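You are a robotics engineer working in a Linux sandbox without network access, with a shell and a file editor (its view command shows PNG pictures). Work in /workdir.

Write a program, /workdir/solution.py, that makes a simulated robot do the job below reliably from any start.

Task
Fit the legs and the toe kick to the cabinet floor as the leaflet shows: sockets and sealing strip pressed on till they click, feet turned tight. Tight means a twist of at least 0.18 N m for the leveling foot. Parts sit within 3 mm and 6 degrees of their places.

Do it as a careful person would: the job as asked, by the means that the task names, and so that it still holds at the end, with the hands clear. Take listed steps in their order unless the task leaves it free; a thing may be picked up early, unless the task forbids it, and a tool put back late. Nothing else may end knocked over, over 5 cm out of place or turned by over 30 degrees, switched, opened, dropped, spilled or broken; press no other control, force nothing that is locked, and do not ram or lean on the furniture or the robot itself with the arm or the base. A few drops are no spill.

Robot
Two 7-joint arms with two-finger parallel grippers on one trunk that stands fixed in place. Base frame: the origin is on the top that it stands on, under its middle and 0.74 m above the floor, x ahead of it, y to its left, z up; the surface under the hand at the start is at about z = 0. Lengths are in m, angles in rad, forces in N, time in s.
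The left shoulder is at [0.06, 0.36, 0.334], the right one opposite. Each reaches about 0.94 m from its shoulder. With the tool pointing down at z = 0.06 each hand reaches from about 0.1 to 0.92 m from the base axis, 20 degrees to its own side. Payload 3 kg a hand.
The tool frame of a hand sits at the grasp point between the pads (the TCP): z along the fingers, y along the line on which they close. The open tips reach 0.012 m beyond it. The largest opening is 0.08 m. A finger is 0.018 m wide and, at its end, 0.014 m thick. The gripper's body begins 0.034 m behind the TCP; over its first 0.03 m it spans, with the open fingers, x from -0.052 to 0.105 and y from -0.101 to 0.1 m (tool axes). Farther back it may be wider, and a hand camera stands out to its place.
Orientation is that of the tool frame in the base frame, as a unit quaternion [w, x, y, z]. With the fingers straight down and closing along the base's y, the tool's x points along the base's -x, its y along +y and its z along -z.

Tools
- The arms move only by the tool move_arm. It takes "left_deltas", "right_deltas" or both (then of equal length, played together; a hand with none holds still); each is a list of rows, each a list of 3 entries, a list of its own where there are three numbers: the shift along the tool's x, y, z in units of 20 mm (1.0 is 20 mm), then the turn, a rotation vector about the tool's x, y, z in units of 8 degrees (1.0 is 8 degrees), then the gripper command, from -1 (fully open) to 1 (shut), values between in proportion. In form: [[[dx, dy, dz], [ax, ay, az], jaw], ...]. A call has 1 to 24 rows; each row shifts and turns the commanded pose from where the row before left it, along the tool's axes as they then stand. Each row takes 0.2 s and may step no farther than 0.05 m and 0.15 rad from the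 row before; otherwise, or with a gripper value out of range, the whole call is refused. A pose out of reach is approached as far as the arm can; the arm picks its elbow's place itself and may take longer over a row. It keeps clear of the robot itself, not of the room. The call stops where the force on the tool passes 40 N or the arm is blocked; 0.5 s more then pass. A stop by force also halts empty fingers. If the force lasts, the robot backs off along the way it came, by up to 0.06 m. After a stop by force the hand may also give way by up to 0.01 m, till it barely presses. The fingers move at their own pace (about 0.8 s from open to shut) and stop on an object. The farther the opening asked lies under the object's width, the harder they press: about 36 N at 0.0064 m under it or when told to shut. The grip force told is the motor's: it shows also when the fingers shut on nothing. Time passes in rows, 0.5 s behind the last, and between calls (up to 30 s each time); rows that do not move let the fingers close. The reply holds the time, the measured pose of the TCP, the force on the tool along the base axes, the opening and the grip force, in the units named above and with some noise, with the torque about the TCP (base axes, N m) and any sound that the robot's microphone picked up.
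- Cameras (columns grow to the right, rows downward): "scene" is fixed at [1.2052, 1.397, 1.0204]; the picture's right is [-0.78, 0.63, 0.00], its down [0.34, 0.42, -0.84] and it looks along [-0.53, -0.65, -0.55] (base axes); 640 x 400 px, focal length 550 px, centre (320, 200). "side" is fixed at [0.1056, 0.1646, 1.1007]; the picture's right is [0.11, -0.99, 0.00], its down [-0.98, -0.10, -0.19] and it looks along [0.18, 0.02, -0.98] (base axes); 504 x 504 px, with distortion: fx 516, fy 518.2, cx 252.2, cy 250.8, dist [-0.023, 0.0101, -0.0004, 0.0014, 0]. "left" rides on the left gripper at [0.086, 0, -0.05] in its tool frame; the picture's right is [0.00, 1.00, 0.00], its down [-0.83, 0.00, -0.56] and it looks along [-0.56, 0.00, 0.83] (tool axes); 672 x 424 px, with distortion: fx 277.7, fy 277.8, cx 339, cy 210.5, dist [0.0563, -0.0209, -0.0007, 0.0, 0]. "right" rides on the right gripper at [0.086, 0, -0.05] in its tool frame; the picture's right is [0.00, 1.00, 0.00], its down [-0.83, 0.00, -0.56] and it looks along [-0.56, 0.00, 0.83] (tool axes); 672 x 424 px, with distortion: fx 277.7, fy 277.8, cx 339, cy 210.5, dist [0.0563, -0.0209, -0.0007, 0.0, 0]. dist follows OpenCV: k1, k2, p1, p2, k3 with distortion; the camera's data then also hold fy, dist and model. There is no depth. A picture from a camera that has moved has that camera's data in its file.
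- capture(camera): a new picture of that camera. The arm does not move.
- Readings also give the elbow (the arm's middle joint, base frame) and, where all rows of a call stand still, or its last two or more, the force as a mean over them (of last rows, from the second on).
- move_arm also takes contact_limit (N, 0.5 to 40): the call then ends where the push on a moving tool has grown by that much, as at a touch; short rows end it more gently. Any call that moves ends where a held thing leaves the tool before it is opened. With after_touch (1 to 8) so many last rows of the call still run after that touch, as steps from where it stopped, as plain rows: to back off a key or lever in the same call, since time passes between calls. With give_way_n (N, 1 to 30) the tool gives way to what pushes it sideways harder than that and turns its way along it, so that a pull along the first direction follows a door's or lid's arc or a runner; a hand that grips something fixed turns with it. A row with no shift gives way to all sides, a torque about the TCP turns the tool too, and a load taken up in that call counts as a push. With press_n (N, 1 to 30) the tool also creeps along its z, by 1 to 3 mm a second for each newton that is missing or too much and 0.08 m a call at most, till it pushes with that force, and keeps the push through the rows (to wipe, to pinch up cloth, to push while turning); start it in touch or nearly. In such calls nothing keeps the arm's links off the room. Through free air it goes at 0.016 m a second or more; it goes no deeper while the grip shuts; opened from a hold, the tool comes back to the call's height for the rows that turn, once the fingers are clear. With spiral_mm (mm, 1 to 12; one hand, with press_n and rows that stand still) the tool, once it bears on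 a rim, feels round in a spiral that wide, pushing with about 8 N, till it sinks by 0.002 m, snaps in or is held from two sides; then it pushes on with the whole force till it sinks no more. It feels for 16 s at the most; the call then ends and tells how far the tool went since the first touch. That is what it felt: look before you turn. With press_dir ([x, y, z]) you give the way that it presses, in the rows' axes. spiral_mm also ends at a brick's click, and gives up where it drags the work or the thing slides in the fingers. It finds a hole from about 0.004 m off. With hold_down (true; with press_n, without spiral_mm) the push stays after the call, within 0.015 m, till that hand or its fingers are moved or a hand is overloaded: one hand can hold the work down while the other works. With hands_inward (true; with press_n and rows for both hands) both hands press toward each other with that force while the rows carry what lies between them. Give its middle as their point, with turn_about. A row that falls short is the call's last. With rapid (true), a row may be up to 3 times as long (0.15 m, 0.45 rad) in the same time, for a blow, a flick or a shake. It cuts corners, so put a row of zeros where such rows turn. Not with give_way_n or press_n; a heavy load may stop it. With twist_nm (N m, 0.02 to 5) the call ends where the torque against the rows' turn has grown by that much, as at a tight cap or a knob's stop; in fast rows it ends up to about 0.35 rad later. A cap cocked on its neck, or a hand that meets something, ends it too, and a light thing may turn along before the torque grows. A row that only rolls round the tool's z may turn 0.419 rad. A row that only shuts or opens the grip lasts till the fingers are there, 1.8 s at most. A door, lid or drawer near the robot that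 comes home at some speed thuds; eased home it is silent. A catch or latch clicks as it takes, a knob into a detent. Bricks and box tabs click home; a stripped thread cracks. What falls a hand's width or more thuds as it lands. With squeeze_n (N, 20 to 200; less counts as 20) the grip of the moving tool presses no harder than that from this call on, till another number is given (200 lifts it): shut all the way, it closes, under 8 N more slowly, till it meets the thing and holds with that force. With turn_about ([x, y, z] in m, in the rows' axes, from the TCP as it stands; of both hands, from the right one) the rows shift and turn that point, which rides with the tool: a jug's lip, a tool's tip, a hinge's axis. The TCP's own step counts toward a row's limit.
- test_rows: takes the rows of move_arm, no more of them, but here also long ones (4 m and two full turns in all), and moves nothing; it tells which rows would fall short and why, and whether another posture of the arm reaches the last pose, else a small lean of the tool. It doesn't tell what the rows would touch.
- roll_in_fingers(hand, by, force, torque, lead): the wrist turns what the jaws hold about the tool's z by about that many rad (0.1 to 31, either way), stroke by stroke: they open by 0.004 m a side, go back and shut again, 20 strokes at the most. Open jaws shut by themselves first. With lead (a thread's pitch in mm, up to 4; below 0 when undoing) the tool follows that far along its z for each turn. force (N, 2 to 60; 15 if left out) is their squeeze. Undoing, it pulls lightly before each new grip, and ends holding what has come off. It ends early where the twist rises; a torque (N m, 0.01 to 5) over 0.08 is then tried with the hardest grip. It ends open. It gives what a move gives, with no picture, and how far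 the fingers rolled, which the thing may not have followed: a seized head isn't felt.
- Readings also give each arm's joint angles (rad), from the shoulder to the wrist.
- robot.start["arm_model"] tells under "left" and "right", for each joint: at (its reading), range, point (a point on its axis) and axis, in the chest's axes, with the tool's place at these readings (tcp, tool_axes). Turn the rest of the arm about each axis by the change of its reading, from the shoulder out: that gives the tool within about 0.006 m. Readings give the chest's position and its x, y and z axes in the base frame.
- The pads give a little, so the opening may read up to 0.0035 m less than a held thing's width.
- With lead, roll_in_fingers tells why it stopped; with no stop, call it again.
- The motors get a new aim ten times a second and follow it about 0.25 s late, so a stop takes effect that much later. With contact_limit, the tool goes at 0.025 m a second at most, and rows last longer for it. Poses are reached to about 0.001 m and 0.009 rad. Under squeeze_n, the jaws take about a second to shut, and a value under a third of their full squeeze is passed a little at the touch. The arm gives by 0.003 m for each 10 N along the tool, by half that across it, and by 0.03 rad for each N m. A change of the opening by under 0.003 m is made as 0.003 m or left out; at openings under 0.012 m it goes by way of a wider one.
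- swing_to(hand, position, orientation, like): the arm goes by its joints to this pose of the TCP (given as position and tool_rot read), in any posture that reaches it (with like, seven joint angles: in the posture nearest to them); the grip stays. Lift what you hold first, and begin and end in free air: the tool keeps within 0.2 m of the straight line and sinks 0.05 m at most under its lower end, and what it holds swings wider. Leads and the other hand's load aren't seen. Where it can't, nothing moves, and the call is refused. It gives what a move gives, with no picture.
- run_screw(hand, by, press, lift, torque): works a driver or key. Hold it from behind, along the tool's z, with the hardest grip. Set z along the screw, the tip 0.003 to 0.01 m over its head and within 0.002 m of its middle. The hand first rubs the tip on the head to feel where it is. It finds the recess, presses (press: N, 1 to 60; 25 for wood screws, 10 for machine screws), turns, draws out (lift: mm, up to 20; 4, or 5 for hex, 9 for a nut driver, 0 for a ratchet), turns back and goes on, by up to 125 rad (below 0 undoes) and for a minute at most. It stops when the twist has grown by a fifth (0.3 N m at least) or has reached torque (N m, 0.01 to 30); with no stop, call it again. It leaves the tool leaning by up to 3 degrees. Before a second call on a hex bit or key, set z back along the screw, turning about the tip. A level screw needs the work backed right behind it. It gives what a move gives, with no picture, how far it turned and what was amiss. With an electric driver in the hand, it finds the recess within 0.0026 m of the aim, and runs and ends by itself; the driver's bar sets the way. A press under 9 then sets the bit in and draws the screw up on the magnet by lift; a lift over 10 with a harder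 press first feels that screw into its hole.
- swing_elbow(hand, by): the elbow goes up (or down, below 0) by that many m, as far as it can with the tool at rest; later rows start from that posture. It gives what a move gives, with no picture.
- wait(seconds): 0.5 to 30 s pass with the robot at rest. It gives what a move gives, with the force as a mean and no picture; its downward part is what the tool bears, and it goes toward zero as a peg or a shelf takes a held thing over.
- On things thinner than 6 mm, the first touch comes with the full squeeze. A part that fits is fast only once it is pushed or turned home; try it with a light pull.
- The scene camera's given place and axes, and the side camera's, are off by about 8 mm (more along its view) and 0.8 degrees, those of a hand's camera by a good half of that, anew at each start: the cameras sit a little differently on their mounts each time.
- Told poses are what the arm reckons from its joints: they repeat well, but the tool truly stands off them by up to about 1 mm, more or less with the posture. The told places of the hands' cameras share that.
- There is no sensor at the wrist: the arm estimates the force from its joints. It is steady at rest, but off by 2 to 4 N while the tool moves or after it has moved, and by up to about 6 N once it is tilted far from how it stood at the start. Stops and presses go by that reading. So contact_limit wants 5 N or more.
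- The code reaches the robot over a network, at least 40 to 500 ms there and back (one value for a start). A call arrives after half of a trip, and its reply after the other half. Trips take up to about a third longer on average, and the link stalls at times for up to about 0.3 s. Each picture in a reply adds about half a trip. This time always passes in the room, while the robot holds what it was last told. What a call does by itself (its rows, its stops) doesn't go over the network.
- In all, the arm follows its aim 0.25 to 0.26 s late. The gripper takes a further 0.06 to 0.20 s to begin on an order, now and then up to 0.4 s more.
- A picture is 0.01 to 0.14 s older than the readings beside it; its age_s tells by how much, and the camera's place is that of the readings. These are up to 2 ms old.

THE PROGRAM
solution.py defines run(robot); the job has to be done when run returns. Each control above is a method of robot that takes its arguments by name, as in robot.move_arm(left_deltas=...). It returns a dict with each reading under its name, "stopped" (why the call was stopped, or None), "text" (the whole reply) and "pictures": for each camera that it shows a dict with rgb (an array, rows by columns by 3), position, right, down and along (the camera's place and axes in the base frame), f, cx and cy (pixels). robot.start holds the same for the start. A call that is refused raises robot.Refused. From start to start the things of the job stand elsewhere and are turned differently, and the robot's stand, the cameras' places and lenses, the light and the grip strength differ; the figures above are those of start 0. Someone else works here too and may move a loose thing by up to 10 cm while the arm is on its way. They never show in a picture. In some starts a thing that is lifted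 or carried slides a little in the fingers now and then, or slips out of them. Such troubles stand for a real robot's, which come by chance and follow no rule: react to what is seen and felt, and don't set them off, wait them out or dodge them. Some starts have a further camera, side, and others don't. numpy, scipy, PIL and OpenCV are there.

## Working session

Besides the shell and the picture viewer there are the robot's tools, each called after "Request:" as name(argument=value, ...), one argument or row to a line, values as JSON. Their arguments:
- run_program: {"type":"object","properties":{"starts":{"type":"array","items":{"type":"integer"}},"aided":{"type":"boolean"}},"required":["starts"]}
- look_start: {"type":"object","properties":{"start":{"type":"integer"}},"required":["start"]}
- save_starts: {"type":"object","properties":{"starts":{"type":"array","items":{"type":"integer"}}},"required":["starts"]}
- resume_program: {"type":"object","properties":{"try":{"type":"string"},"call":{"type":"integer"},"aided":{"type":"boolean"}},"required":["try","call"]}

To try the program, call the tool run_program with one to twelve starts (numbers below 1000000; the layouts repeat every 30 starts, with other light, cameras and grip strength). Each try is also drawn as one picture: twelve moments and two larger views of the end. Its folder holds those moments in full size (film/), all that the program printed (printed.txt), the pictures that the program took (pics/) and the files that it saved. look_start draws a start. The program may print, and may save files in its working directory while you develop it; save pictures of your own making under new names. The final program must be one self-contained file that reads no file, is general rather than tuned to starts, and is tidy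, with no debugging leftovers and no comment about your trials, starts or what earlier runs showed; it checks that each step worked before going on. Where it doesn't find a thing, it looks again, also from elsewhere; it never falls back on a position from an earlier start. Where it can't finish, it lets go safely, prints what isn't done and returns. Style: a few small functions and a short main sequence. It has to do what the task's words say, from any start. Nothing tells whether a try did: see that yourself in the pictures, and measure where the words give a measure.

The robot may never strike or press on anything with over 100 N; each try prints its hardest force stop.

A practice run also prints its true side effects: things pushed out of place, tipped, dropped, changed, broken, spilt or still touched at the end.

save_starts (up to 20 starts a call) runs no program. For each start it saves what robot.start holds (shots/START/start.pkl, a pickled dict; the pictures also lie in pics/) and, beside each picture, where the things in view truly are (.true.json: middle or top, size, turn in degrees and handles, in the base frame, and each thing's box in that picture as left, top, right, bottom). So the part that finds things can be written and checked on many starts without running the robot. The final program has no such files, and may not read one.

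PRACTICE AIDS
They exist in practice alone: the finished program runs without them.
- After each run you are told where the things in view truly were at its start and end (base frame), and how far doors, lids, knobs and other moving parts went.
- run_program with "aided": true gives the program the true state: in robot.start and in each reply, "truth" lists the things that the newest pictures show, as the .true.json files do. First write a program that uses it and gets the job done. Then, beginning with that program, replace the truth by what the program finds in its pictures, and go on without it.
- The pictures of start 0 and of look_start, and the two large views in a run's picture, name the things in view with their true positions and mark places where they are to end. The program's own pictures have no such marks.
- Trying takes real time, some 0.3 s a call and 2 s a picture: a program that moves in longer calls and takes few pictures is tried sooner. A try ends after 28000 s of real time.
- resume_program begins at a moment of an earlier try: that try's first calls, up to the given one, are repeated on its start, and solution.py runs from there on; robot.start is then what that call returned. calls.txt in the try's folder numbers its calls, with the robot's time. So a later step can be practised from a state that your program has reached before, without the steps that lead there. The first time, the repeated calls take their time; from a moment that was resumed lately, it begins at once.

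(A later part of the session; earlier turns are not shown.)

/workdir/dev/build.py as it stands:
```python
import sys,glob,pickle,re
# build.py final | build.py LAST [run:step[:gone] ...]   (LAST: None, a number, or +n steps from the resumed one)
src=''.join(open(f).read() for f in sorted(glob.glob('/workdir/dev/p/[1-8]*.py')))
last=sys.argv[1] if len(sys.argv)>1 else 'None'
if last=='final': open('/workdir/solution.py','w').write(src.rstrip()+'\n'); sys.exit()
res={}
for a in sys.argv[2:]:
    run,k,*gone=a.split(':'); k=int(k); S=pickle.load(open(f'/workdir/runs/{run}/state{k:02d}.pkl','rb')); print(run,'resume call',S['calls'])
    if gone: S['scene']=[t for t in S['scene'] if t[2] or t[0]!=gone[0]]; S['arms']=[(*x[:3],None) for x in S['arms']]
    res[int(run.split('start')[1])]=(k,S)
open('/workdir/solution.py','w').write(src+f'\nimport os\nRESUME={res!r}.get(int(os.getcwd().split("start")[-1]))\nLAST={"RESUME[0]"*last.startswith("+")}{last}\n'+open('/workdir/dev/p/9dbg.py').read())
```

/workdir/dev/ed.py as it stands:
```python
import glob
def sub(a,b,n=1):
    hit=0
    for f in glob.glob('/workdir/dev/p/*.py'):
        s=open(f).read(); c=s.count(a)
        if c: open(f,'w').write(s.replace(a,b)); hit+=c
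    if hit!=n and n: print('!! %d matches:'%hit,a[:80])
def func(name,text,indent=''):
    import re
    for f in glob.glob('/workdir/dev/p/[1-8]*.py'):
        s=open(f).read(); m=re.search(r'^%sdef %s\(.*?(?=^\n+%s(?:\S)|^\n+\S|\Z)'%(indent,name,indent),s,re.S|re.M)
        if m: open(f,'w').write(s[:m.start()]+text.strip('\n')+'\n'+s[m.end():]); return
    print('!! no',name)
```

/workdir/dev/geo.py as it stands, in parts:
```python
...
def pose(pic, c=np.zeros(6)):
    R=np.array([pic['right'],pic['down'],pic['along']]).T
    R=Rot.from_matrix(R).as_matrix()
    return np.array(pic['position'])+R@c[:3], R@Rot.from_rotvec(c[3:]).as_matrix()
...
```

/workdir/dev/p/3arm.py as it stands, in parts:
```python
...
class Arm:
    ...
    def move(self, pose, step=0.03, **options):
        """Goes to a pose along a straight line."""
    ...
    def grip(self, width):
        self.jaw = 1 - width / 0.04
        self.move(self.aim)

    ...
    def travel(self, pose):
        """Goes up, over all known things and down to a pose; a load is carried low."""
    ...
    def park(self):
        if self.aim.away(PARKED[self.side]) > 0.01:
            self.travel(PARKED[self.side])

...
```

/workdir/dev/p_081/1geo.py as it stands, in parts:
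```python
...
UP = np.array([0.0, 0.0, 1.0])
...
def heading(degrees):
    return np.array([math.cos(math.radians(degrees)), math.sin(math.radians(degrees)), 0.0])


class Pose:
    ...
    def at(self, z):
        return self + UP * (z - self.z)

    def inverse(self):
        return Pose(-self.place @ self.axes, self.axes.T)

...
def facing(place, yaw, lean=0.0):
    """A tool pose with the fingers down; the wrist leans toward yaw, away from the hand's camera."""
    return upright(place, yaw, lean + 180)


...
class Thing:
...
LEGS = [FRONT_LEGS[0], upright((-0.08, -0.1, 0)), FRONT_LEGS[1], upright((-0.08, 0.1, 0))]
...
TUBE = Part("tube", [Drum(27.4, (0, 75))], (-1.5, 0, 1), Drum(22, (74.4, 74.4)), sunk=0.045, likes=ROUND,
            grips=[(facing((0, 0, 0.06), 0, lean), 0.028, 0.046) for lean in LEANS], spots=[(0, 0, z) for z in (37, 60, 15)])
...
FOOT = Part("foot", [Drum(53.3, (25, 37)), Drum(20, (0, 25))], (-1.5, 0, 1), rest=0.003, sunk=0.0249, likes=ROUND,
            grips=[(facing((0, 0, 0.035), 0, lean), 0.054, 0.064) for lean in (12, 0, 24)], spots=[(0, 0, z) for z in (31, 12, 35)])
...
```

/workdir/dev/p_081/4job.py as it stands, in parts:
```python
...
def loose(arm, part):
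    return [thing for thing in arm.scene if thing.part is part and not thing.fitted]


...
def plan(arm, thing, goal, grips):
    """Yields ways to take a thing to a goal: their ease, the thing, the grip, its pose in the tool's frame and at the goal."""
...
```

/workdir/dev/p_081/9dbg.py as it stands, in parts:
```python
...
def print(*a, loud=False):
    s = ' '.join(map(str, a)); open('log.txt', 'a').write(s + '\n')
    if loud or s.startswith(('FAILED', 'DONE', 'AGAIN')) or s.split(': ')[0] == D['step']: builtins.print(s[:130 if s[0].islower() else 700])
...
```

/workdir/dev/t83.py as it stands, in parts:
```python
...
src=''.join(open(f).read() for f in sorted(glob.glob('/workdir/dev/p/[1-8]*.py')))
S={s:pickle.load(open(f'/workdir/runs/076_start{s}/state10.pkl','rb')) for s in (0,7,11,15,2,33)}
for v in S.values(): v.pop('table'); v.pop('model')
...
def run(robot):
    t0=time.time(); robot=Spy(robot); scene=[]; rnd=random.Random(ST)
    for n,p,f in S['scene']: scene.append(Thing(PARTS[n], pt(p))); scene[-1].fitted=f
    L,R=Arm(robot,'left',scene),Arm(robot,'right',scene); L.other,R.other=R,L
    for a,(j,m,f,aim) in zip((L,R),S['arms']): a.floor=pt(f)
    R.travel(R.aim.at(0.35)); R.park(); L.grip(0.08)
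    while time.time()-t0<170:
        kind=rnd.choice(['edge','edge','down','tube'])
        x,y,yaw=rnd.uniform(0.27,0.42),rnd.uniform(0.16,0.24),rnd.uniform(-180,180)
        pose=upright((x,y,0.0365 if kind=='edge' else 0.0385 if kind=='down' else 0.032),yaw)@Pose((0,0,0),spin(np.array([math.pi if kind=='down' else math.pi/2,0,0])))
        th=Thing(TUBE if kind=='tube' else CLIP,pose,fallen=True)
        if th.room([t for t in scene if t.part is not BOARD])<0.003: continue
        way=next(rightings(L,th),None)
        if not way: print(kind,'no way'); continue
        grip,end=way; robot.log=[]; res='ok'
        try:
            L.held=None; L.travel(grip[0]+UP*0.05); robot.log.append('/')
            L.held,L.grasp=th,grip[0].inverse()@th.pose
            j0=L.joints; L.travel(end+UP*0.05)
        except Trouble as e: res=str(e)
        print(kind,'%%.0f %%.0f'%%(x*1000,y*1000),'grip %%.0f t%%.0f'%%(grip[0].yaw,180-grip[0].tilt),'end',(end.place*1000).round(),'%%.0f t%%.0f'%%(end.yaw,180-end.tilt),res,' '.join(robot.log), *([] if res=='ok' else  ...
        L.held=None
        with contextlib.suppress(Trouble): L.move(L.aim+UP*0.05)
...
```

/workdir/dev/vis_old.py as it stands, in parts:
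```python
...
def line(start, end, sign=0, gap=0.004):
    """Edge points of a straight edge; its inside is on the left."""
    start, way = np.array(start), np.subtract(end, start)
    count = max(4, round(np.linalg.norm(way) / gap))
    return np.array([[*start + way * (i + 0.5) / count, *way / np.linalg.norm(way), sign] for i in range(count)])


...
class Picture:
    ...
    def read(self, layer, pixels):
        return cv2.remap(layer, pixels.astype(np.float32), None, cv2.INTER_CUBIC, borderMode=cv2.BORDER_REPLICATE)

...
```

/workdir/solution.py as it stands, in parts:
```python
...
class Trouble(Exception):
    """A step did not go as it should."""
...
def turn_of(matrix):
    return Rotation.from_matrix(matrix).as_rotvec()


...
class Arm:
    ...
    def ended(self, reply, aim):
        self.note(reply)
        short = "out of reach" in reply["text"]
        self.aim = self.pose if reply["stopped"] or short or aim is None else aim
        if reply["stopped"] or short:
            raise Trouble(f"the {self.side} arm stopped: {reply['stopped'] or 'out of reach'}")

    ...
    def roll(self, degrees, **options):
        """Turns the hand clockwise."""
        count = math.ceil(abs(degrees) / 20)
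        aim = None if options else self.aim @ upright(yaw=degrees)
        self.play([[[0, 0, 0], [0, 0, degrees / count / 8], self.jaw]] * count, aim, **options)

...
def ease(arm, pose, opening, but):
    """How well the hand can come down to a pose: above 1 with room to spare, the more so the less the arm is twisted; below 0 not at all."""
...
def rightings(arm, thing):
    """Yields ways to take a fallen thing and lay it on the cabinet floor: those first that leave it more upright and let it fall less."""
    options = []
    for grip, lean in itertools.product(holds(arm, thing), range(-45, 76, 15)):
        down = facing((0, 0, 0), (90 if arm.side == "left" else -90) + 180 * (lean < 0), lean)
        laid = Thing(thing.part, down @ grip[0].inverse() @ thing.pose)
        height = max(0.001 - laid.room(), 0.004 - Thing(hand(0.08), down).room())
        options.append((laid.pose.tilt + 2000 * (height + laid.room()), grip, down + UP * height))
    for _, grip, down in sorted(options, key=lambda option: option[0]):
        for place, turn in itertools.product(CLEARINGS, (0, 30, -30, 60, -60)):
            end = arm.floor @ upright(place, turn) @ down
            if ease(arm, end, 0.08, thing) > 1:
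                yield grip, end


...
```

Request:
run_program(
  starts=[0,7,11,15,2,33],
  aided=true,
)

```text
start 0: the program ran to its end; ended at 153 s after 57 calls; force stops 0; side effects: none; picture: runs/082_start0/film.png
truly, at the start (base frame, m): leg tube middle [0.26, 0.54, 0.038], turned 0.0 degrees; leg tube middle [0.325, 0.54, 0.038], turned 0.0 degrees; leg tube middle [0.39, 0.54, 0.038], turned 0.0 degrees; leg tube middle [0.455, 0.54, 0.038], turned 0.0 degrees; toe kick clip middle [0.313, 0.615, 0.012], turned -90.0 degrees; toe kick clip middle [0.437, 0.611, 0.012], turned -78.0 degrees; toe kick middle [0.38, -0.146, 0.046], turned -180.0 degrees; vent grille middle [0.597, 0.553, 0.025], turned 0.0 degrees; leg socket middle [0.26, 0.46, 0.023], turned 0.0 degrees; leveling foot middle [0.255, -0.06, 0.022], turned 0.0 degrees; leg socket middle [0.325, 0.46, 0.023], turned 0.0 degrees; leveling foot middle [0.332, -0.06, 0.022], turned 0.0 degrees; leg socket middle [0.39, 0.46, 0.023], turned 0.0 degrees; leveling foot middle [0.409, -0.06, 0.022], turned 0.0 degrees; leg socket middle [0.455, 0.46, 0.023], turned 0.0 degrees; leveling foot middle [0.486, -0.06, 0.022], turned 0.0 degrees
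truly, at the end (base frame, m): leg tube middle [0.26, 0.54, 0.038], turned 0.0 degrees; leg tube middle [0.325, 0.54, 0.038], turned 0.0 degrees; leg tube middle [0.39, 0.54, 0.038], turned 0.0 degrees; leg tube middle [0.455, 0.54, 0.038], turned 0.0 degrees; toe kick clip middle [0.313, 0.615, 0.012], turned -90.0 degrees; toe kick clip middle [0.437, 0.611, 0.012], turned -78.0 degrees; toe kick middle [0.38, -0.146, 0.046], turned -180.0 degrees; vent grille middle [0.597, 0.553, 0.025], turned 0.0 degrees; leg socket middle [0.26, 0.46, 0.023], turned 0.0 degrees; leveling foot middle [0.255, -0.06, 0.022], turned 0.0 degrees; leg socket middle [0.325, 0.46, 0.023], turned 0.0 degrees; leveling foot middle [0.332, -0.06, 0.022], turned 0.0 degrees; leg socket middle [0.39, 0.46, 0.023], turned 0.0 degrees; leveling foot middle [0.409, -0.06, 0.022], turned 0.0 degrees; leg socket middle [0.455, 0.46, 0.023], turned 0.0 degrees; leveling foot middle [0.486, -0.06, 0.022], turned 0.0 degrees
tube 384 194 grip 3 t15 end [343. 195.  43.] 60 t30 ok S / S
tube 331 223 grip 19 t15 end [343. 195.  40.] 60 t30 ok S / S
tube 324 231 grip -11 t15 end [413. 195.  52.] 60 t45 ok S / S
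edge 312 220 grip -47 t45 end [343. 195.  46.] -150 t30 ok S / S
down 418 203 grip 44 t25 end [343. 195.  59.] 60 t45 ok S / S
edge 317 218 grip -126 t45 end [343. 195.  39.] 60 t30 ok S / S
down 341 168 grip 156 t25 end [343. 195.  75.] 60 t45 ok S / S
edge 415 198 grip -138 t15 end [343. 195.  41.] 60 t30 ok S / S

start 7: the program ran to its end; ended at 141 s after 58 calls; force stops 0; side effects: none; picture: runs/082_start7/film.png
truly, at the start (base frame, m): leg tube middle [0.26, 0.54, 0.038], turned 0.0 degrees; leg tube middle [0.325, 0.54, 0.038], turned 0.0 degrees; leg tube middle [0.39, 0.54, 0.038], turned 0.0 degrees; leg tube middle [0.455, 0.54, 0.038], turned 0.0 degrees; toe kick clip middle [0.261, 0.595, 0.012], turned -93.0 degrees; toe kick clip middle [0.448, 0.616, 0.012], turned -109.0 degrees; toe kick middle [0.38, -0.146, 0.046], turned -180.0 degrees; vent grille middle [0.619, 0.537, 0.025], turned 13.0 degrees; leg socket middle [0.26, 0.46, 0.023], turned 0.0 degrees; leveling foot middle [0.255, -0.06, 0.022], turned 0.0 degrees; leg socket middle [0.325, 0.46, 0.023], turned 0.0 degrees; leveling foot middle [0.332, -0.06, 0.022], turned 0.0 degrees; leg socket middle [0.39, 0.46, 0.023], turned 0.0 degrees; leveling foot middle [0.409, -0.06, 0.022], turned 0.0 degrees; leg socket middle [0.455, 0.46, 0.023], turned 0.0 degrees; leveling foot middle [0.486, -0.06, 0.022], turned 0.0 degrees
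truly, at the end (base frame, m): leg tube middle [0.26, 0.54, 0.038], turned 0.0 degrees; leg tube middle [0.325, 0.54, 0.038], turned 0.0 degrees; leg tube middle [0.39, 0.54, 0.038], turned 0.0 degrees; leg tube middle [0.455, 0.54, 0.038], turned 0.0 degrees; toe kick clip middle [0.261, 0.595, 0.012], turned -93.0 degrees; toe kick clip middle [0.448, 0.616, 0.012], turned -109.0 degrees; toe kick middle [0.38, -0.146, 0.046], turned -180.0 degrees; vent grille middle [0.619, 0.537, 0.025], turned 13.0 degrees; leg socket middle [0.26, 0.46, 0.023], turned 0.0 degrees; leveling foot middle [0.255, -0.06, 0.022], turned 0.0 degrees; leg socket middle [0.325, 0.46, 0.023], turned 0.0 degrees; leveling foot middle [0.332, -0.06, 0.022], turned 0.0 degrees; leg socket middle [0.39, 0.46, 0.023], turned 0.0 degrees; leveling foot middle [0.409, -0.06, 0.022], turned 0.0 degrees; leg socket middle [0.455, 0.46, 0.023], turned 0.0 degrees; leveling foot middle [0.486, -0.06, 0.022], turned 0.0 degrees
down 412 192 grip -133 t25 end [343. 195.  59.] 60 t45 ok S / S
edge 325 165 grip 93 t15 end [343. 195.  41.] 60 t30 ok S / S
edge 283 193 grip -3 t45 end [343. 195.  42.] 60 t30 ok S / S
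tube 279 205 grip 161 t15 end [343. 195.  37.] -150 t15 ok S / S
edge 357 192 grip 81 t30 end [343. 195.  38.] -150 t30 ok S / S
edge 353 171 grip 61 t15 end [343. 195.  42.] 60 t30 ok S / S
edge no way
edge 357 211 grip -136 t30 end [343. 195.  38.] -150 t30 ok S / S
edge 355 210 grip -91 t30 end [343. 195.  38.] -150 t30 ok S / S

start 11: the program ran to its end; ended at 143 s after 64 calls; force stops 0; side effects: none; picture: runs/082_start11/film.png
truly, at the start (base frame, m): leg tube middle [0.26, 0.54, 0.038], turned 0.0 degrees; leg tube middle [0.325, 0.54, 0.038], turned 0.0 degrees; leg tube middle [0.39, 0.54, 0.038], turned 0.0 degrees; leg tube middle [0.455, 0.54, 0.038], turned 0.0 degrees; toe kick clip middle [0.307, 0.627, 0.012], turned -102.0 degrees; toe kick clip middle [0.5, 0.6, 0.012], turned -62.0 degrees; toe kick middle [0.38, -0.146, 0.046], turned -180.0 degrees; vent grille middle [0.617, 0.571, 0.025], turned -27.0 degrees; leg socket middle [0.26, 0.46, 0.023], turned 0.0 degrees; leveling foot middle [0.255, -0.06, 0.022], turned 0.0 degrees; leg socket middle [0.325, 0.46, 0.023], turned 0.0 degrees; leveling foot middle [0.332, -0.06, 0.022], turned 0.0 degrees; leg socket middle [0.39, 0.46, 0.023], turned 0.0 degrees; leveling foot middle [0.409, -0.06, 0.022], turned 0.0 degrees; leg socket middle [0.455, 0.46, 0.023], turned 0.0 degrees; leveling foot middle [0.486, -0.06, 0.022], turned 0.0 degrees
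truly, at the end (base frame, m): leg tube middle [0.26, 0.54, 0.038], turned 0.0 degrees; leg tube middle [0.325, 0.54, 0.038], turned 0.0 degrees; leg tube middle [0.39, 0.54, 0.038], turned 0.0 degrees; leg tube middle [0.455, 0.54, 0.038], turned 0.0 degrees; toe kick clip middle [0.307, 0.627, 0.012], turned -102.0 degrees; toe kick clip middle [0.5, 0.6, 0.012], turned -62.0 degrees; toe kick middle [0.38, -0.146, 0.046], turned -180.0 degrees; vent grille middle [0.617, 0.571, 0.025], turned -27.0 degrees; leg socket middle [0.26, 0.46, 0.023], turned 0.0 degrees; leveling foot middle [0.255, -0.06, 0.022], turned 0.0 degrees; leg socket middle [0.325, 0.46, 0.023], turned 0.0 degrees; leveling foot middle [0.332, -0.06, 0.022], turned 0.0 degrees; leg socket middle [0.39, 0.46, 0.023], turned 0.0 degrees; leveling foot middle [0.409, -0.06, 0.022], turned 0.0 degrees; leg socket middle [0.455, 0.46, 0.023], turned 0.0 degrees; leveling foot middle [0.486, -0.06, 0.022], turned 0.0 degrees
tube 400 229 grip -169 t25 end [413. 195.  82.] 60 t60 ok S / S
tube 346 207 grip -24 t15 end [413. 195.  52.] 60 t45 ok S / S
tube 364 223 grip 34 t15 end [343. 195.  37.] -150 t15 ok S / S
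down 291 203 grip -9 t45 end [343. 195.  64.] -150 t45 ok S / S
edge 359 192 grip 73 t25 end [343. 195.  39.] 60 t30 ok S / S
edge 363 227 grip -67 t15 end [343. 195.  42.] 60 t30 ok S / S
edge 299 179 grip -79 t15 end [343. 195.  42.] 60 t30 ok S / S
tube 319 207 grip -20 t15 end [413. 195.  52.] 60 t45 ok S / S
edge 366 200 grip -32 t30 end [343. 195.  48.] -150 t30 ok S / S

start 15: the program ran to its end; ended at 146 s after 57 calls; force stops 0; side effects: none; picture: runs/082_start15/film.png
truly, at the start (base frame, m): leg tube middle [0.26, 0.54, 0.038], turned 0.0 degrees; leg tube middle [0.325, 0.54, 0.038], turned 0.0 degrees; leg tube middle [0.39, 0.54, 0.038], turned 0.0 degrees; leg tube middle [0.455, 0.54, 0.038], turned 0.0 degrees; toe kick clip middle [0.316, 0.599, 0.012], turned -75.0 degrees; toe kick clip middle [0.398, 0.605, 0.012], turned -79.0 degrees; toe kick middle [0.38, -0.146, 0.046], turned -180.0 degrees; vent grille middle [0.56, 0.57, 0.025], turned 29.0 degrees; leg socket middle [0.26, 0.46, 0.023], turned 0.0 degrees; leveling foot middle [0.255, -0.06, 0.022], turned 0.0 degrees; leg socket middle [0.325, 0.46, 0.023], turned 0.0 degrees; leveling foot middle [0.332, -0.06, 0.022], turned 0.0 degrees; leg socket middle [0.39, 0.46, 0.023], turned 0.0 degrees; leveling foot middle [0.409, -0.06, 0.022], turned 0.0 degrees; leg socket middle [0.455, 0.46, 0.023], turned 0.0 degrees; leveling foot middle [0.486, -0.06, 0.022], turned 0.0 degrees
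truly, at the end (base frame, m): leg tube middle [0.26, 0.54, 0.038], turned 0.0 degrees; leg tube middle [0.325, 0.54, 0.038], turned 0.0 degrees; leg tube middle [0.39, 0.54, 0.038], turned 0.0 degrees; leg tube middle [0.455, 0.54, 0.038], turned 0.0 degrees; toe kick clip middle [0.316, 0.599, 0.012], turned -75.0 degrees; toe kick clip middle [0.398, 0.605, 0.012], turned -79.0 degrees; toe kick middle [0.38, -0.146, 0.046], turned -180.0 degrees; vent grille middle [0.56, 0.57, 0.025], turned 29.0 degrees; leg socket middle [0.26, 0.46, 0.023], turned 0.0 degrees; leveling foot middle [0.255, -0.06, 0.022], turned 0.0 degrees; leg socket middle [0.325, 0.46, 0.023], turned 0.0 degrees; leveling foot middle [0.332, -0.06, 0.022], turned 0.0 degrees; leg socket middle [0.39, 0.46, 0.023], turned 0.0 degrees; leveling foot middle [0.409, -0.06, 0.022], turned 0.0 degrees; leg socket middle [0.455, 0.46, 0.023], turned 0.0 degrees; leveling foot middle [0.486, -0.06, 0.022], turned 0.0 degrees
edge 272 219 grip 147 t25 end [343. 195.  41.] -150 t30 ok S / S
edge 273 230 grip -25 t45 end [343. 195.  37.] -150 t30 ok S / S
down 306 187 grip -15 t45 end [343. 195.  42.] -150 t30 ok S / S
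down 329 188 grip 157 t25 end [343. 195.  60.] 60 t45 ok S / S
edge 401 224 grip -10 t15 end [343. 195.  49.] 60 t30 ok S / S
tube 305 196 grip -119 t15 end [343. 195.  43.] -150 t30 ok S / S
edge 339 224 grip -112 t30 end [343. 195.  38.] -150 t30 ok S / S
down 410 212 grip -64 t25 end [343. 195.  59.] 60 t45 ok S / S

start 2: the program ran to its end; ended at 142 s after 51 calls; force stops 0; side effects: none; picture: runs/082_start2/film.png
truly, at the start (base frame, m): leg tube middle [0.26, 0.54, 0.038], turned 0.0 degrees; leg tube middle [0.325, 0.54, 0.038], turned 0.0 degrees; leg tube middle [0.39, 0.54, 0.038], turned 0.0 degrees; leg tube middle [0.455, 0.54, 0.038], turned 0.0 degrees; toe kick clip middle [0.281, 0.62, 0.012], turned -92.0 degrees; toe kick clip middle [0.442, 0.626, 0.012], turned -86.0 degrees; toe kick middle [0.38, -0.146, 0.046], turned -180.0 degrees; vent grille middle [0.55, 0.583, 0.025], turned -36.0 degrees; leg socket middle [0.26, 0.46, 0.023], turned 0.0 degrees; leveling foot middle [0.255, -0.06, 0.022], turned 0.0 degrees; leg socket middle [0.325, 0.46, 0.023], turned 0.0 degrees; leveling foot middle [0.332, -0.06, 0.022], turned 0.0 degrees; leg socket middle [0.39, 0.46, 0.023], turned 0.0 degrees; leveling foot middle [0.409, -0.06, 0.022], turned 0.0 degrees; leg socket middle [0.455, 0.46, 0.023], turned 0.0 degrees; leveling foot middle [0.486, -0.06, 0.022], turned 0.0 degrees
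truly, at the end (base frame, m): leg tube middle [0.26, 0.54, 0.038], turned 0.0 degrees; leg tube middle [0.325, 0.54, 0.038], turned 0.0 degrees; leg tube middle [0.39, 0.54, 0.038], turned 0.0 degrees; leg tube middle [0.455, 0.54, 0.038], turned 0.0 degrees; toe kick clip middle [0.281, 0.62, 0.012], turned -92.0 degrees; toe kick clip middle [0.442, 0.626, 0.012], turned -86.0 degrees; toe kick middle [0.38, -0.146, 0.046], turned -180.0 degrees; vent grille middle [0.55, 0.583, 0.025], turned -36.0 degrees; leg socket middle [0.26, 0.46, 0.023], turned 0.0 degrees; leveling foot middle [0.255, -0.06, 0.022], turned 0.0 degrees; leg socket middle [0.325, 0.46, 0.023], turned 0.0 degrees; leveling foot middle [0.332, -0.06, 0.022], turned 0.0 degrees; leg socket middle [0.39, 0.46, 0.023], turned 0.0 degrees; leveling foot middle [0.409, -0.06, 0.022], turned 0.0 degrees; leg socket middle [0.455, 0.46, 0.023], turned 0.0 degrees; leveling foot middle [0.486, -0.06, 0.022], turned 0.0 degrees
edge no way
down 308 177 grip 43 t45 end [343. 195.  51.] -150 t30 ok S / S
edge 420 211 grip 19 t25 end [343. 195.  41.] -150 t30 ok S / S
down 352 196 grip 67 t30 end [343. 195.  64.] -150 t45 ok S / S
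edge 401 189 grip 65 t15 end [343. 195.  41.] -150 t30 ok S / S
edge 305 162 grip -153 t15 end [343. 195.  41.] -150 t30 ok S / S
edge 347 189 grip -85 t30 end [343. 195.  38.] -150 t30 ok S / S
edge 419 196 grip -121 t30 end [343. 195.  38.] -150 t30 ok S / S

start 33: the program ran to its end; ended at 139 s after 50 calls; force stops 0; side effects: none; picture: runs/082_start33/film.png
truly, at the start (base frame, m): leg tube middle [0.26, 0.54, 0.038], turned 0.0 degrees; leg tube middle [0.325, 0.54, 0.038], turned 0.0 degrees; leg tube middle [0.39, 0.54, 0.038], turned 0.0 degrees; leg tube middle [0.455, 0.54, 0.038], turned 0.0 degrees; toe kick clip middle [0.169, 0.543, 0.012], turned -76.0 degrees; toe kick clip middle [0.361, 0.602, 0.012], turned -90.0 degrees; toe kick middle [0.38, -0.146, 0.046], turned -180.0 degrees; vent grille middle [0.564, 0.597, 0.025], turned 6.0 degrees; leg socket middle [0.26, 0.46, 0.023], turned 0.0 degrees; leveling foot middle [0.255, -0.06, 0.022], turned 0.0 degrees; leg socket middle [0.325, 0.46, 0.023], turned 0.0 degrees; leveling foot middle [0.332, -0.06, 0.022], turned 0.0 degrees; leg socket middle [0.39, 0.46, 0.023], turned 0.0 degrees; leveling foot middle [0.409, -0.06, 0.022], turned 0.0 degrees; leg socket middle [0.455, 0.46, 0.023], turned 0.0 degrees; leveling foot middle [0.486, -0.06, 0.022], turned 0.0 degrees
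truly, at the end (base frame, m): leg tube middle [0.26, 0.54, 0.038], turned 0.0 degrees; leg tube middle [0.325, 0.54, 0.038], turned 0.0 degrees; leg tube middle [0.39, 0.54, 0.038], turned 0.0 degrees; leg tube middle [0.455, 0.54, 0.038], turned 0.0 degrees; toe kick clip middle [0.169, 0.543, 0.012], turned -76.0 degrees; toe kick clip middle [0.361, 0.602, 0.012], turned -90.0 degrees; toe kick middle [0.38, -0.146, 0.046], turned -180.0 degrees; vent grille middle [0.564, 0.597, 0.025], turned 6.0 degrees; leg socket middle [0.26, 0.46, 0.023], turned 0.0 degrees; leveling foot middle [0.255, -0.06, 0.022], turned 0.0 degrees; leg socket middle [0.325, 0.46, 0.023], turned 0.0 degrees; leveling foot middle [0.332, -0.06, 0.022], turned 0.0 degrees; leg socket middle [0.39, 0.46, 0.023], turned 0.0 degrees; leveling foot middle [0.409, -0.06, 0.022], turned 0.0 degrees; leg socket middle [0.455, 0.46, 0.023], turned 0.0 degrees; leveling foot middle [0.486, -0.06, 0.022], turned 0.0 degrees
edge 365 225 grip 10 t0 end [343. 195.  42.] 60 t30 ok S / S
edge 417 232 grip -110 t15 end [343. 195.  42.] 60 t30 ok S / S
down 415 202 grip -110 t30 end [343. 195.  42.] -150 t30 ok S / S
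edge 315 185 grip -91 t30 end [343. 195.  38.] -150 t30 ok S / S
edge no way
down 409 204 grip 65 t25 end [343. 195.  60.] 60 t45 ok S / S
edge 400 186 grip 50 t30 end [343. 195.  38.] -150 t30 ok S / S
edge 419 165 grip 42 t0 end [343. 195.  42.] 60 t30 ok S / S
```

```bash
cd /workdir/dev; python3 - <<'EOF'
s=open('t83.py').read()
s=s.replace("state10.pkl","state21.pkl").replace("(0,7,11,15,2,33)","(0,7,11)")
i=s.index("    R.travel(R.aim.at(0.35))"); j=s.index("'''%S")
s=s[:i]+'''    R.travel(R.aim.at(0.35)); R.park(); L.park(); R.grip(0.08)
    leg=LEGS[3]; tube = Thing(TUBE, (R.floor @ leg) + UP * 0.005)
    plans=[o for th in loose(R,FOOT) for o in plan(R,th,tube.pose+UP*0.07,FOOT.grips)]
    _,th,grip,R.grasp,R.goal=max(plans,key=lambda o:min(o[0],1)); scene.remove(th)
    R.travel(grip[0]+UP*0.07); R.move(grip[0]+UP*0.04); R.held=th; robot.log.append('/')
    R.travel(R.goal@R.grasp.inverse()+UP*0.04+heading((R.goal @ R.grasp.inverse()).yaw)*0.035)
    print(' '.join(robot.log), R.pose.place); R.held=None; R.park()
    for k in range(6):
        robot.log=[]; res='ok'
        try:
            L.travel(facing((0.32,0.2,0.2),rnd.uniform(-180,180),25)); L.travel(facing((rnd.uniform(0.27,0.36),0.2,0.2),rnd.choice((-90,90,60,-60,120,-120)),rnd.choice((60,75))))
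        except Trouble as e: res=str(e)
        print(res,' '.join(robot.log))
'''+s[j:]
open('t84.py','w').write(s)
EOF
python3 t84.py
```

```text
(no output)
```

Request:
run_program(
  starts=[0,7,11],
  aided=true,
)

```text
start 0: the program ran to its end; ended at 85 s after 36 calls; force stops 0; side effects: none; picture: runs/083_start0/film.png
truly, at the start (base frame, m): leg tube middle [0.26, 0.54, 0.038], turned 0.0 degrees; leg tube middle [0.325, 0.54, 0.038], turned 0.0 degrees; leg tube middle [0.39, 0.54, 0.038], turned 0.0 degrees; leg tube middle [0.455, 0.54, 0.038], turned 0.0 degrees; toe kick clip middle [0.313, 0.615, 0.012], turned -90.0 degrees; toe kick clip middle [0.437, 0.611, 0.012], turned -78.0 degrees; toe kick middle [0.38, -0.146, 0.046], turned -180.0 degrees; vent grille middle [0.597, 0.553, 0.025], turned 0.0 degrees; leg socket middle [0.26, 0.46, 0.023], turned 0.0 degrees; leveling foot middle [0.255, -0.06, 0.022], turned 0.0 degrees; leg socket middle [0.325, 0.46, 0.023], turned 0.0 degrees; leveling foot middle [0.332, -0.06, 0.022], turned 0.0 degrees; leg socket middle [0.39, 0.46, 0.023], turned 0.0 degrees; leveling foot middle [0.409, -0.06, 0.022], turned 0.0 degrees; leg socket middle [0.455, 0.46, 0.023], turned 0.0 degrees; leveling foot middle [0.486, -0.06, 0.022], turned 0.0 degrees
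truly, at the end (base frame, m): leg tube middle [0.26, 0.54, 0.038], turned 0.0 degrees; leg tube middle [0.325, 0.54, 0.038], turned 0.0 degrees; leg tube middle [0.39, 0.54, 0.038], turned 0.0 degrees; leg tube middle [0.455, 0.54, 0.038], turned 0.0 degrees; toe kick clip middle [0.313, 0.615, 0.012], turned -90.0 degrees; toe kick clip middle [0.437, 0.611, 0.012], turned -78.0 degrees; toe kick middle [0.38, -0.146, 0.046], turned -180.0 degrees; vent grille middle [0.597, 0.553, 0.025], turned 0.0 degrees; leg socket middle [0.26, 0.46, 0.023], turned 0.0 degrees; leveling foot middle [0.255, -0.06, 0.022], turned 0.0 degrees; leg socket middle [0.325, 0.46, 0.023], turned 0.0 degrees; leveling foot middle [0.332, -0.06, 0.022], turned 0.0 degrees; leg socket middle [0.39, 0.46, 0.023], turned 0.0 degrees; leveling foot middle [0.409, -0.06, 0.022], turned 0.0 degrees; leg socket middle [0.455, 0.46, 0.023], turned 0.0 degrees; leveling foot middle [0.486, -0.06, 0.022], turned 0.0 degrees
S S S S / REF it found no way there; T:every row is in reach [0.27 0.33 0.17]
ok S S S
ok S S
ok S S
the left arm finds no way S REF it found no way there; T:left hand would fall short: row 1 (row 1: the arm would meet the robot's body; short by 0.012 m and 1.868 rad; no clear posture re S REF it found no way there; T:left hand would fall short: row 1 (row 1: joint 4 at its end (1 is at the shoulder); short by 0.025 m and 0.75 rad; no clear postu S REF it found no way there; T:left hand would fall short: row 1 (row 1: joint 4 at its end (1 is at the shoulder); short by 0.043 m and 0.593 rad; no clear post
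ok S S
ok S S

start 7: the program ran to its end; ended at 71 s after 34 calls; force stops 0; side effects: none; picture: runs/083_start7/film.png
truly, at the start (base frame, m): leg tube middle [0.26, 0.54, 0.038], turned 0.0 degrees; leg tube middle [0.325, 0.54, 0.038], turned 0.0 degrees; leg tube middle [0.39, 0.54, 0.038], turned 0.0 degrees; leg tube middle [0.455, 0.54, 0.038], turned 0.0 degrees; toe kick clip middle [0.261, 0.595, 0.012], turned -93.0 degrees; toe kick clip middle [0.448, 0.616, 0.012], turned -109.0 degrees; toe kick middle [0.38, -0.146, 0.046], turned -180.0 degrees; vent grille middle [0.619, 0.537, 0.025], turned 13.0 degrees; leg socket middle [0.26, 0.46, 0.023], turned 0.0 degrees; leveling foot middle [0.255, -0.06, 0.022], turned 0.0 degrees; leg socket middle [0.325, 0.46, 0.023], turned 0.0 degrees; leveling foot middle [0.332, -0.06, 0.022], turned 0.0 degrees; leg socket middle [0.39, 0.46, 0.023], turned 0.0 degrees; leveling foot middle [0.409, -0.06, 0.022], turned 0.0 degrees; leg socket middle [0.455, 0.46, 0.023], turned 0.0 degrees; leveling foot middle [0.486, -0.06, 0.022], turned 0.0 degrees
truly, at the end (base frame, m): leg tube middle [0.26, 0.54, 0.038], turned 0.0 degrees; leg tube middle [0.325, 0.54, 0.038], turned 0.0 degrees; leg tube middle [0.39, 0.54, 0.038], turned 0.0 degrees; leg tube middle [0.455, 0.54, 0.038], turned 0.0 degrees; toe kick clip middle [0.261, 0.595, 0.012], turned -93.0 degrees; toe kick clip middle [0.448, 0.616, 0.012], turned -109.0 degrees; toe kick middle [0.38, -0.146, 0.046], turned -180.0 degrees; vent grille middle [0.619, 0.537, 0.025], turned 13.0 degrees; leg socket middle [0.26, 0.46, 0.023], turned 0.0 degrees; leveling foot middle [0.255, -0.06, 0.022], turned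 0.0 degrees; leg socket middle [0.325, 0.46, 0.023], turned 0.0 degrees; leveling foot middle [0.332, -0.06, 0.022], turned 0.0 degrees; leg socket middle [0.39, 0.46, 0.023], turned 0.0 degrees; leveling foot middle [0.409, -0.06, 0.022], turned 0.0 degrees; leg socket middle [0.455, 0.46, 0.023], turned 0.0 degrees; leveling foot middle [0.486, -0.06, 0.022], turned 0.0 degrees
S S S S / REF it found no way there; T:every row is in reach [0.27 0.33 0.17]
ok S S S
ok S S
ok S S
the left arm finds no way S REF it found no way there; T:left hand would fall short: row 1 (row 1: joint 4 at its end (1 is at the shoulder); short by 0.009 m and 0.82 rad; no clear postu S REF it found no way there; T:left hand would fall short: row 1 (row 1: joint 4 at its end (1 is at the shoulder); short by 0.135 m and 0.942 rad; no clear post S REF it found no way there; T:left hand would fall short: row 1 (row 1: the arm would meet the robot's body; short by 0.124 m and 0.576 rad; no clear posture re
ok S S
ok S S

start 11: the program ran to its end; ended at 58 s after 26 calls; force stops 0; side effects: none; picture: runs/083_start11/film.png
truly, at the start (base frame, m): leg tube middle [0.26, 0.54, 0.038], turned 0.0 degrees; leg tube middle [0.325, 0.54, 0.038], turned 0.0 degrees; leg tube middle [0.39, 0.54, 0.038], turned 0.0 degrees; leg tube middle [0.455, 0.54, 0.038], turned 0.0 degrees; toe kick clip middle [0.307, 0.627, 0.012], turned -102.0 degrees; toe kick clip middle [0.5, 0.6, 0.012], turned -62.0 degrees; toe kick middle [0.38, -0.146, 0.046], turned -180.0 degrees; vent grille middle [0.617, 0.571, 0.025], turned -27.0 degrees; leg socket middle [0.26, 0.46, 0.023], turned 0.0 degrees; leveling foot middle [0.255, -0.06, 0.022], turned 0.0 degrees; leg socket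 middle [0.325, 0.46, 0.023], turned 0.0 degrees; leveling foot middle [0.332, -0.06, 0.022], turned 0.0 degrees; leg socket middle [0.39, 0.46, 0.023], turned 0.0 degrees; leveling foot middle [0.409, -0.06, 0.022], turned 0.0 degrees; leg socket middle [0.455, 0.46, 0.023], turned 0.0 degrees; leveling foot middle [0.486, -0.06, 0.022], turned 0.0 degrees
truly, at the end (base frame, m): leg tube middle [0.26, 0.54, 0.038], turned 0.0 degrees; leg tube middle [0.325, 0.54, 0.038], turned 0.0 degrees; leg tube middle [0.39, 0.54, 0.038], turned 0.0 degrees; leg tube middle [0.455, 0.54, 0.038], turned 0.0 degrees; toe kick clip middle [0.307, 0.627, 0.012], turned -102.0 degrees; toe kick clip middle [0.5, 0.6, 0.012], turned -62.0 degrees; toe kick middle [0.38, -0.146, 0.046], turned -180.0 degrees; vent grille middle [0.617, 0.571, 0.025], turned -27.0 degrees; leg socket middle [0.26, 0.46, 0.023], turned 0.0 degrees; leveling foot middle [0.255, -0.06, 0.022], turned 0.0 degrees; leg socket middle [0.325, 0.46, 0.023], turned 0.0 degrees; leveling foot middle [0.332, -0.06, 0.022], turned 0.0 degrees; leg socket middle [0.39, 0.46, 0.023], turned 0.0 degrees; leveling foot middle [0.409, -0.06, 0.022], turned 0.0 degrees; leg socket middle [0.455, 0.46, 0.023], turned 0.0 degrees; leveling foot middle [0.486, -0.06, 0.022], turned 0.0 degrees
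S S S S S / REF it found no way there; T:every row is in reach [0.27 0.33 0.17]
ok S S S
ok S S
ok S S
ok S S
ok S S
ok S S
```

```bash
cd /workdir/dev; cat > t85.py <<'EOF'
from ed import *
func('swing', '''    def verdict(self, pose):
        """What the robot says of a straight move to a pose, without making it."""
        way = self.aim.inverse() @ pose
        row = [(way.place / 0.02).tolist(), (turn_of(way.axes) / np.radians(8)).tolist(), self.jaw]
        return self.robot.test_rows(**{f"{self.side}_deltas": [row]})["text"]

    def swing(self, pose, joints):
        """Goes to a pose by the joints or, where the robot finds no such way, along a straight line."""
        try:
            self.ended(self.robot.swing_to(hand=self.side, position=pose.place.tolist(), like=joints.tolist(),
                                           orientation=np.roll(Rotation.from_matrix(pose.axes).as_quat(), 1).tolist()), pose)
        except self.robot.Refused:
            if "would fall short" in self.verdict(pose):
                raise Trouble(f"the {self.side} arm finds no way") from None
            self.move(pose)
''', '    ')
sub('''            if ease(arm, end, 0.08, thing) > 1:
''','''            if ease(arm, end, 0.08, thing) > 1 and "no clear posture" not in arm.verdict(end):
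''')
EOF
python3 t85.py; sed -i 's/(0,7,11,15,2,33)/(0,7,11)/; s/time.time()-t0<170/time.time()-t0<70/; s/\[.edge.,.edge.,.down.,.tube.\]/["tube"]/' t83.py; python3 t83.py; grep -n "verdict" ../solution.py; grep -n "rnd.choice" t83.py
```

```text
504:    def verdict(self, pose):
516:            if "would fall short" in self.verdict(pose):
775:            if ease(arm, end, 0.08, thing) > 1 and "no clear posture" not in arm.verdict(end):
28:        kind=rnd.choice(["tube"])
```

Request:
run_program(
  starts=[0,7],
  aided=true,
)

```text
start 0: the program ran to its end; ended at 65 s after 34 calls; force stops 0; side effects: none; picture: runs/084_start0/film.png
truly, at the start (base frame, m): leg tube middle [0.26, 0.54, 0.038], turned 0.0 degrees; leg tube middle [0.325, 0.54, 0.038], turned 0.0 degrees; leg tube middle [0.39, 0.54, 0.038], turned 0.0 degrees; leg tube middle [0.455, 0.54, 0.038], turned 0.0 degrees; toe kick clip middle [0.313, 0.615, 0.012], turned -90.0 degrees; toe kick clip middle [0.437, 0.611, 0.012], turned -78.0 degrees; toe kick middle [0.38, -0.146, 0.046], turned -180.0 degrees; vent grille middle [0.597, 0.553, 0.025], turned 0.0 degrees; leg socket middle [0.26, 0.46, 0.023], turned 0.0 degrees; leveling foot middle [0.255, -0.06, 0.022], turned 0.0 degrees; leg socket middle [0.325, 0.46, 0.023], turned 0.0 degrees; leveling foot middle [0.332, -0.06, 0.022], turned 0.0 degrees; leg socket middle [0.39, 0.46, 0.023], turned 0.0 degrees; leveling foot middle [0.409, -0.06, 0.022], turned 0.0 degrees; leg socket middle [0.455, 0.46, 0.023], turned 0.0 degrees; leveling foot middle [0.486, -0.06, 0.022], turned 0.0 degrees
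truly, at the end (base frame, m): leg tube middle [0.26, 0.54, 0.038], turned 0.0 degrees; leg tube middle [0.325, 0.54, 0.038], turned 0.0 degrees; leg tube middle [0.39, 0.54, 0.038], turned 0.0 degrees; leg tube middle [0.455, 0.54, 0.038], turned 0.0 degrees; toe kick clip middle [0.313, 0.615, 0.012], turned -90.0 degrees; toe kick clip middle [0.437, 0.611, 0.012], turned -78.0 degrees; toe kick middle [0.38, -0.146, 0.046], turned -180.0 degrees; vent grille middle [0.597, 0.553, 0.025], turned 0.0 degrees; leg socket middle [0.26, 0.46, 0.023], turned 0.0 degrees; leveling foot middle [0.255, -0.06, 0.022], turned 0.0 degrees; leg socket middle [0.325, 0.46, 0.023], turned 0.0 degrees; leveling foot middle [0.332, -0.06, 0.022], turned 0.0 degrees; leg socket middle [0.39, 0.46, 0.023], turned 0.0 degrees; leveling foot middle [0.409, -0.06, 0.022], turned 0.0 degrees; leg socket middle [0.455, 0.46, 0.023], turned 0.0 degrees; leveling foot middle [0.486, -0.06, 0.022], turned 0.0 degrees
tube 384 194 grip 3 t15 end [343. 195.  43.] 60 t30 ok S / S
tube 331 223 grip 19 t15 end [343. 195.  40.] 60 t30 ok S / S
tube 324 231 grip -11 t15 end [413. 195.  52.] 60 t45 ok S / S
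tube 312 220 grip -47 t30 end [343. 195.  83.] -150 t45 ok S / S

start 7: the program ran to its end; ended at 57 s after 33 calls; force stops 0; side effects: none; picture: runs/084_start7/film.png
truly, at the start (base frame, m): leg tube middle [0.26, 0.54, 0.038], turned 0.0 degrees; leg tube middle [0.325, 0.54, 0.038], turned 0.0 degrees; leg tube middle [0.39, 0.54, 0.038], turned 0.0 degrees; leg tube middle [0.455, 0.54, 0.038], turned 0.0 degrees; toe kick clip middle [0.261, 0.595, 0.012], turned -93.0 degrees; toe kick clip middle [0.448, 0.616, 0.012], turned -109.0 degrees; toe kick middle [0.38, -0.146, 0.046], turned -180.0 degrees; vent grille middle [0.619, 0.537, 0.025], turned 13.0 degrees; leg socket middle [0.26, 0.46, 0.023], turned 0.0 degrees; leveling foot middle [0.255, -0.06, 0.022], turned 0.0 degrees; leg socket middle [0.325, 0.46, 0.023], turned 0.0 degrees; leveling foot middle [0.332, -0.06, 0.022], turned 0.0 degrees; leg socket middle [0.39, 0.46, 0.023], turned 0.0 degrees; leveling foot middle [0.409, -0.06, 0.022], turned 0.0 degrees; leg socket middle [0.455, 0.46, 0.023], turned 0.0 degrees; leveling foot middle [0.486, -0.06, 0.022], turned 0.0 degrees
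truly, at the end (base frame, m): leg tube middle [0.26, 0.54, 0.038], turned 0.0 degrees; leg tube middle [0.325, 0.54, 0.038], turned 0.0 degrees; leg tube middle [0.39, 0.54, 0.038], turned 0.0 degrees; leg tube middle [0.455, 0.54, 0.038], turned 0.0 degrees; toe kick clip middle [0.261, 0.595, 0.012], turned -93.0 degrees; toe kick clip middle [0.448, 0.616, 0.012], turned -109.0 degrees; toe kick middle [0.38, -0.146, 0.046], turned -180.0 degrees; vent grille middle [0.619, 0.537, 0.025], turned 13.0 degrees; leg socket middle [0.26, 0.46, 0.023], turned 0.0 degrees; leveling foot middle [0.255, -0.06, 0.022], turned 0.0 degrees; leg socket middle [0.325, 0.46, 0.023], turned 0.0 degrees; leveling foot middle [0.332, -0.06, 0.022], turned 0.0 degrees; leg socket middle [0.39, 0.46, 0.023], turned 0.0 degrees; leveling foot middle [0.409, -0.06, 0.022], turned 0.0 degrees; leg socket middle [0.455, 0.46, 0.023], turned 0.0 degrees; leveling foot middle [0.486, -0.06, 0.022], turned 0.0 degrees
tube 412 192 grip -73 t15 end [343. 195.  61.] 60 t45 ok S / S
tube 325 165 grip 93 t0 end [343. 195.  42.] 60 t30 ok S / S
tube 283 193 grip -93 t30 end [343. 195.  37.] -150 t15 ok S / S
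tube 279 205 grip 161 t15 end [343. 195.  37.] -150 t15 ok S / S
```

```bash
cd /workdir/dev; python3 build.py final; cp ../solution.py final_085.py; rm -rf p_085; cp -r p p_085; python3 -m pyflakes ../solution.py 2>&1 | head; wc -l ../solution.py; grep -n "DROP\|inject\|truth\|open(" ../solution.py | head; ls ../runs | sed 's/.*start//' | sort -n | uniq | tr '\n' ' '
```

```text
python3.13: No module named pyflakes
1175 ../solution.py
0 1 2 3 4 5 6 7 8 9 10 11 12 13 14 15 16 17 18 19 20 21 22 23 24 25 26 27 28 29 32 33 35 38 41 44 47 50 52 
```

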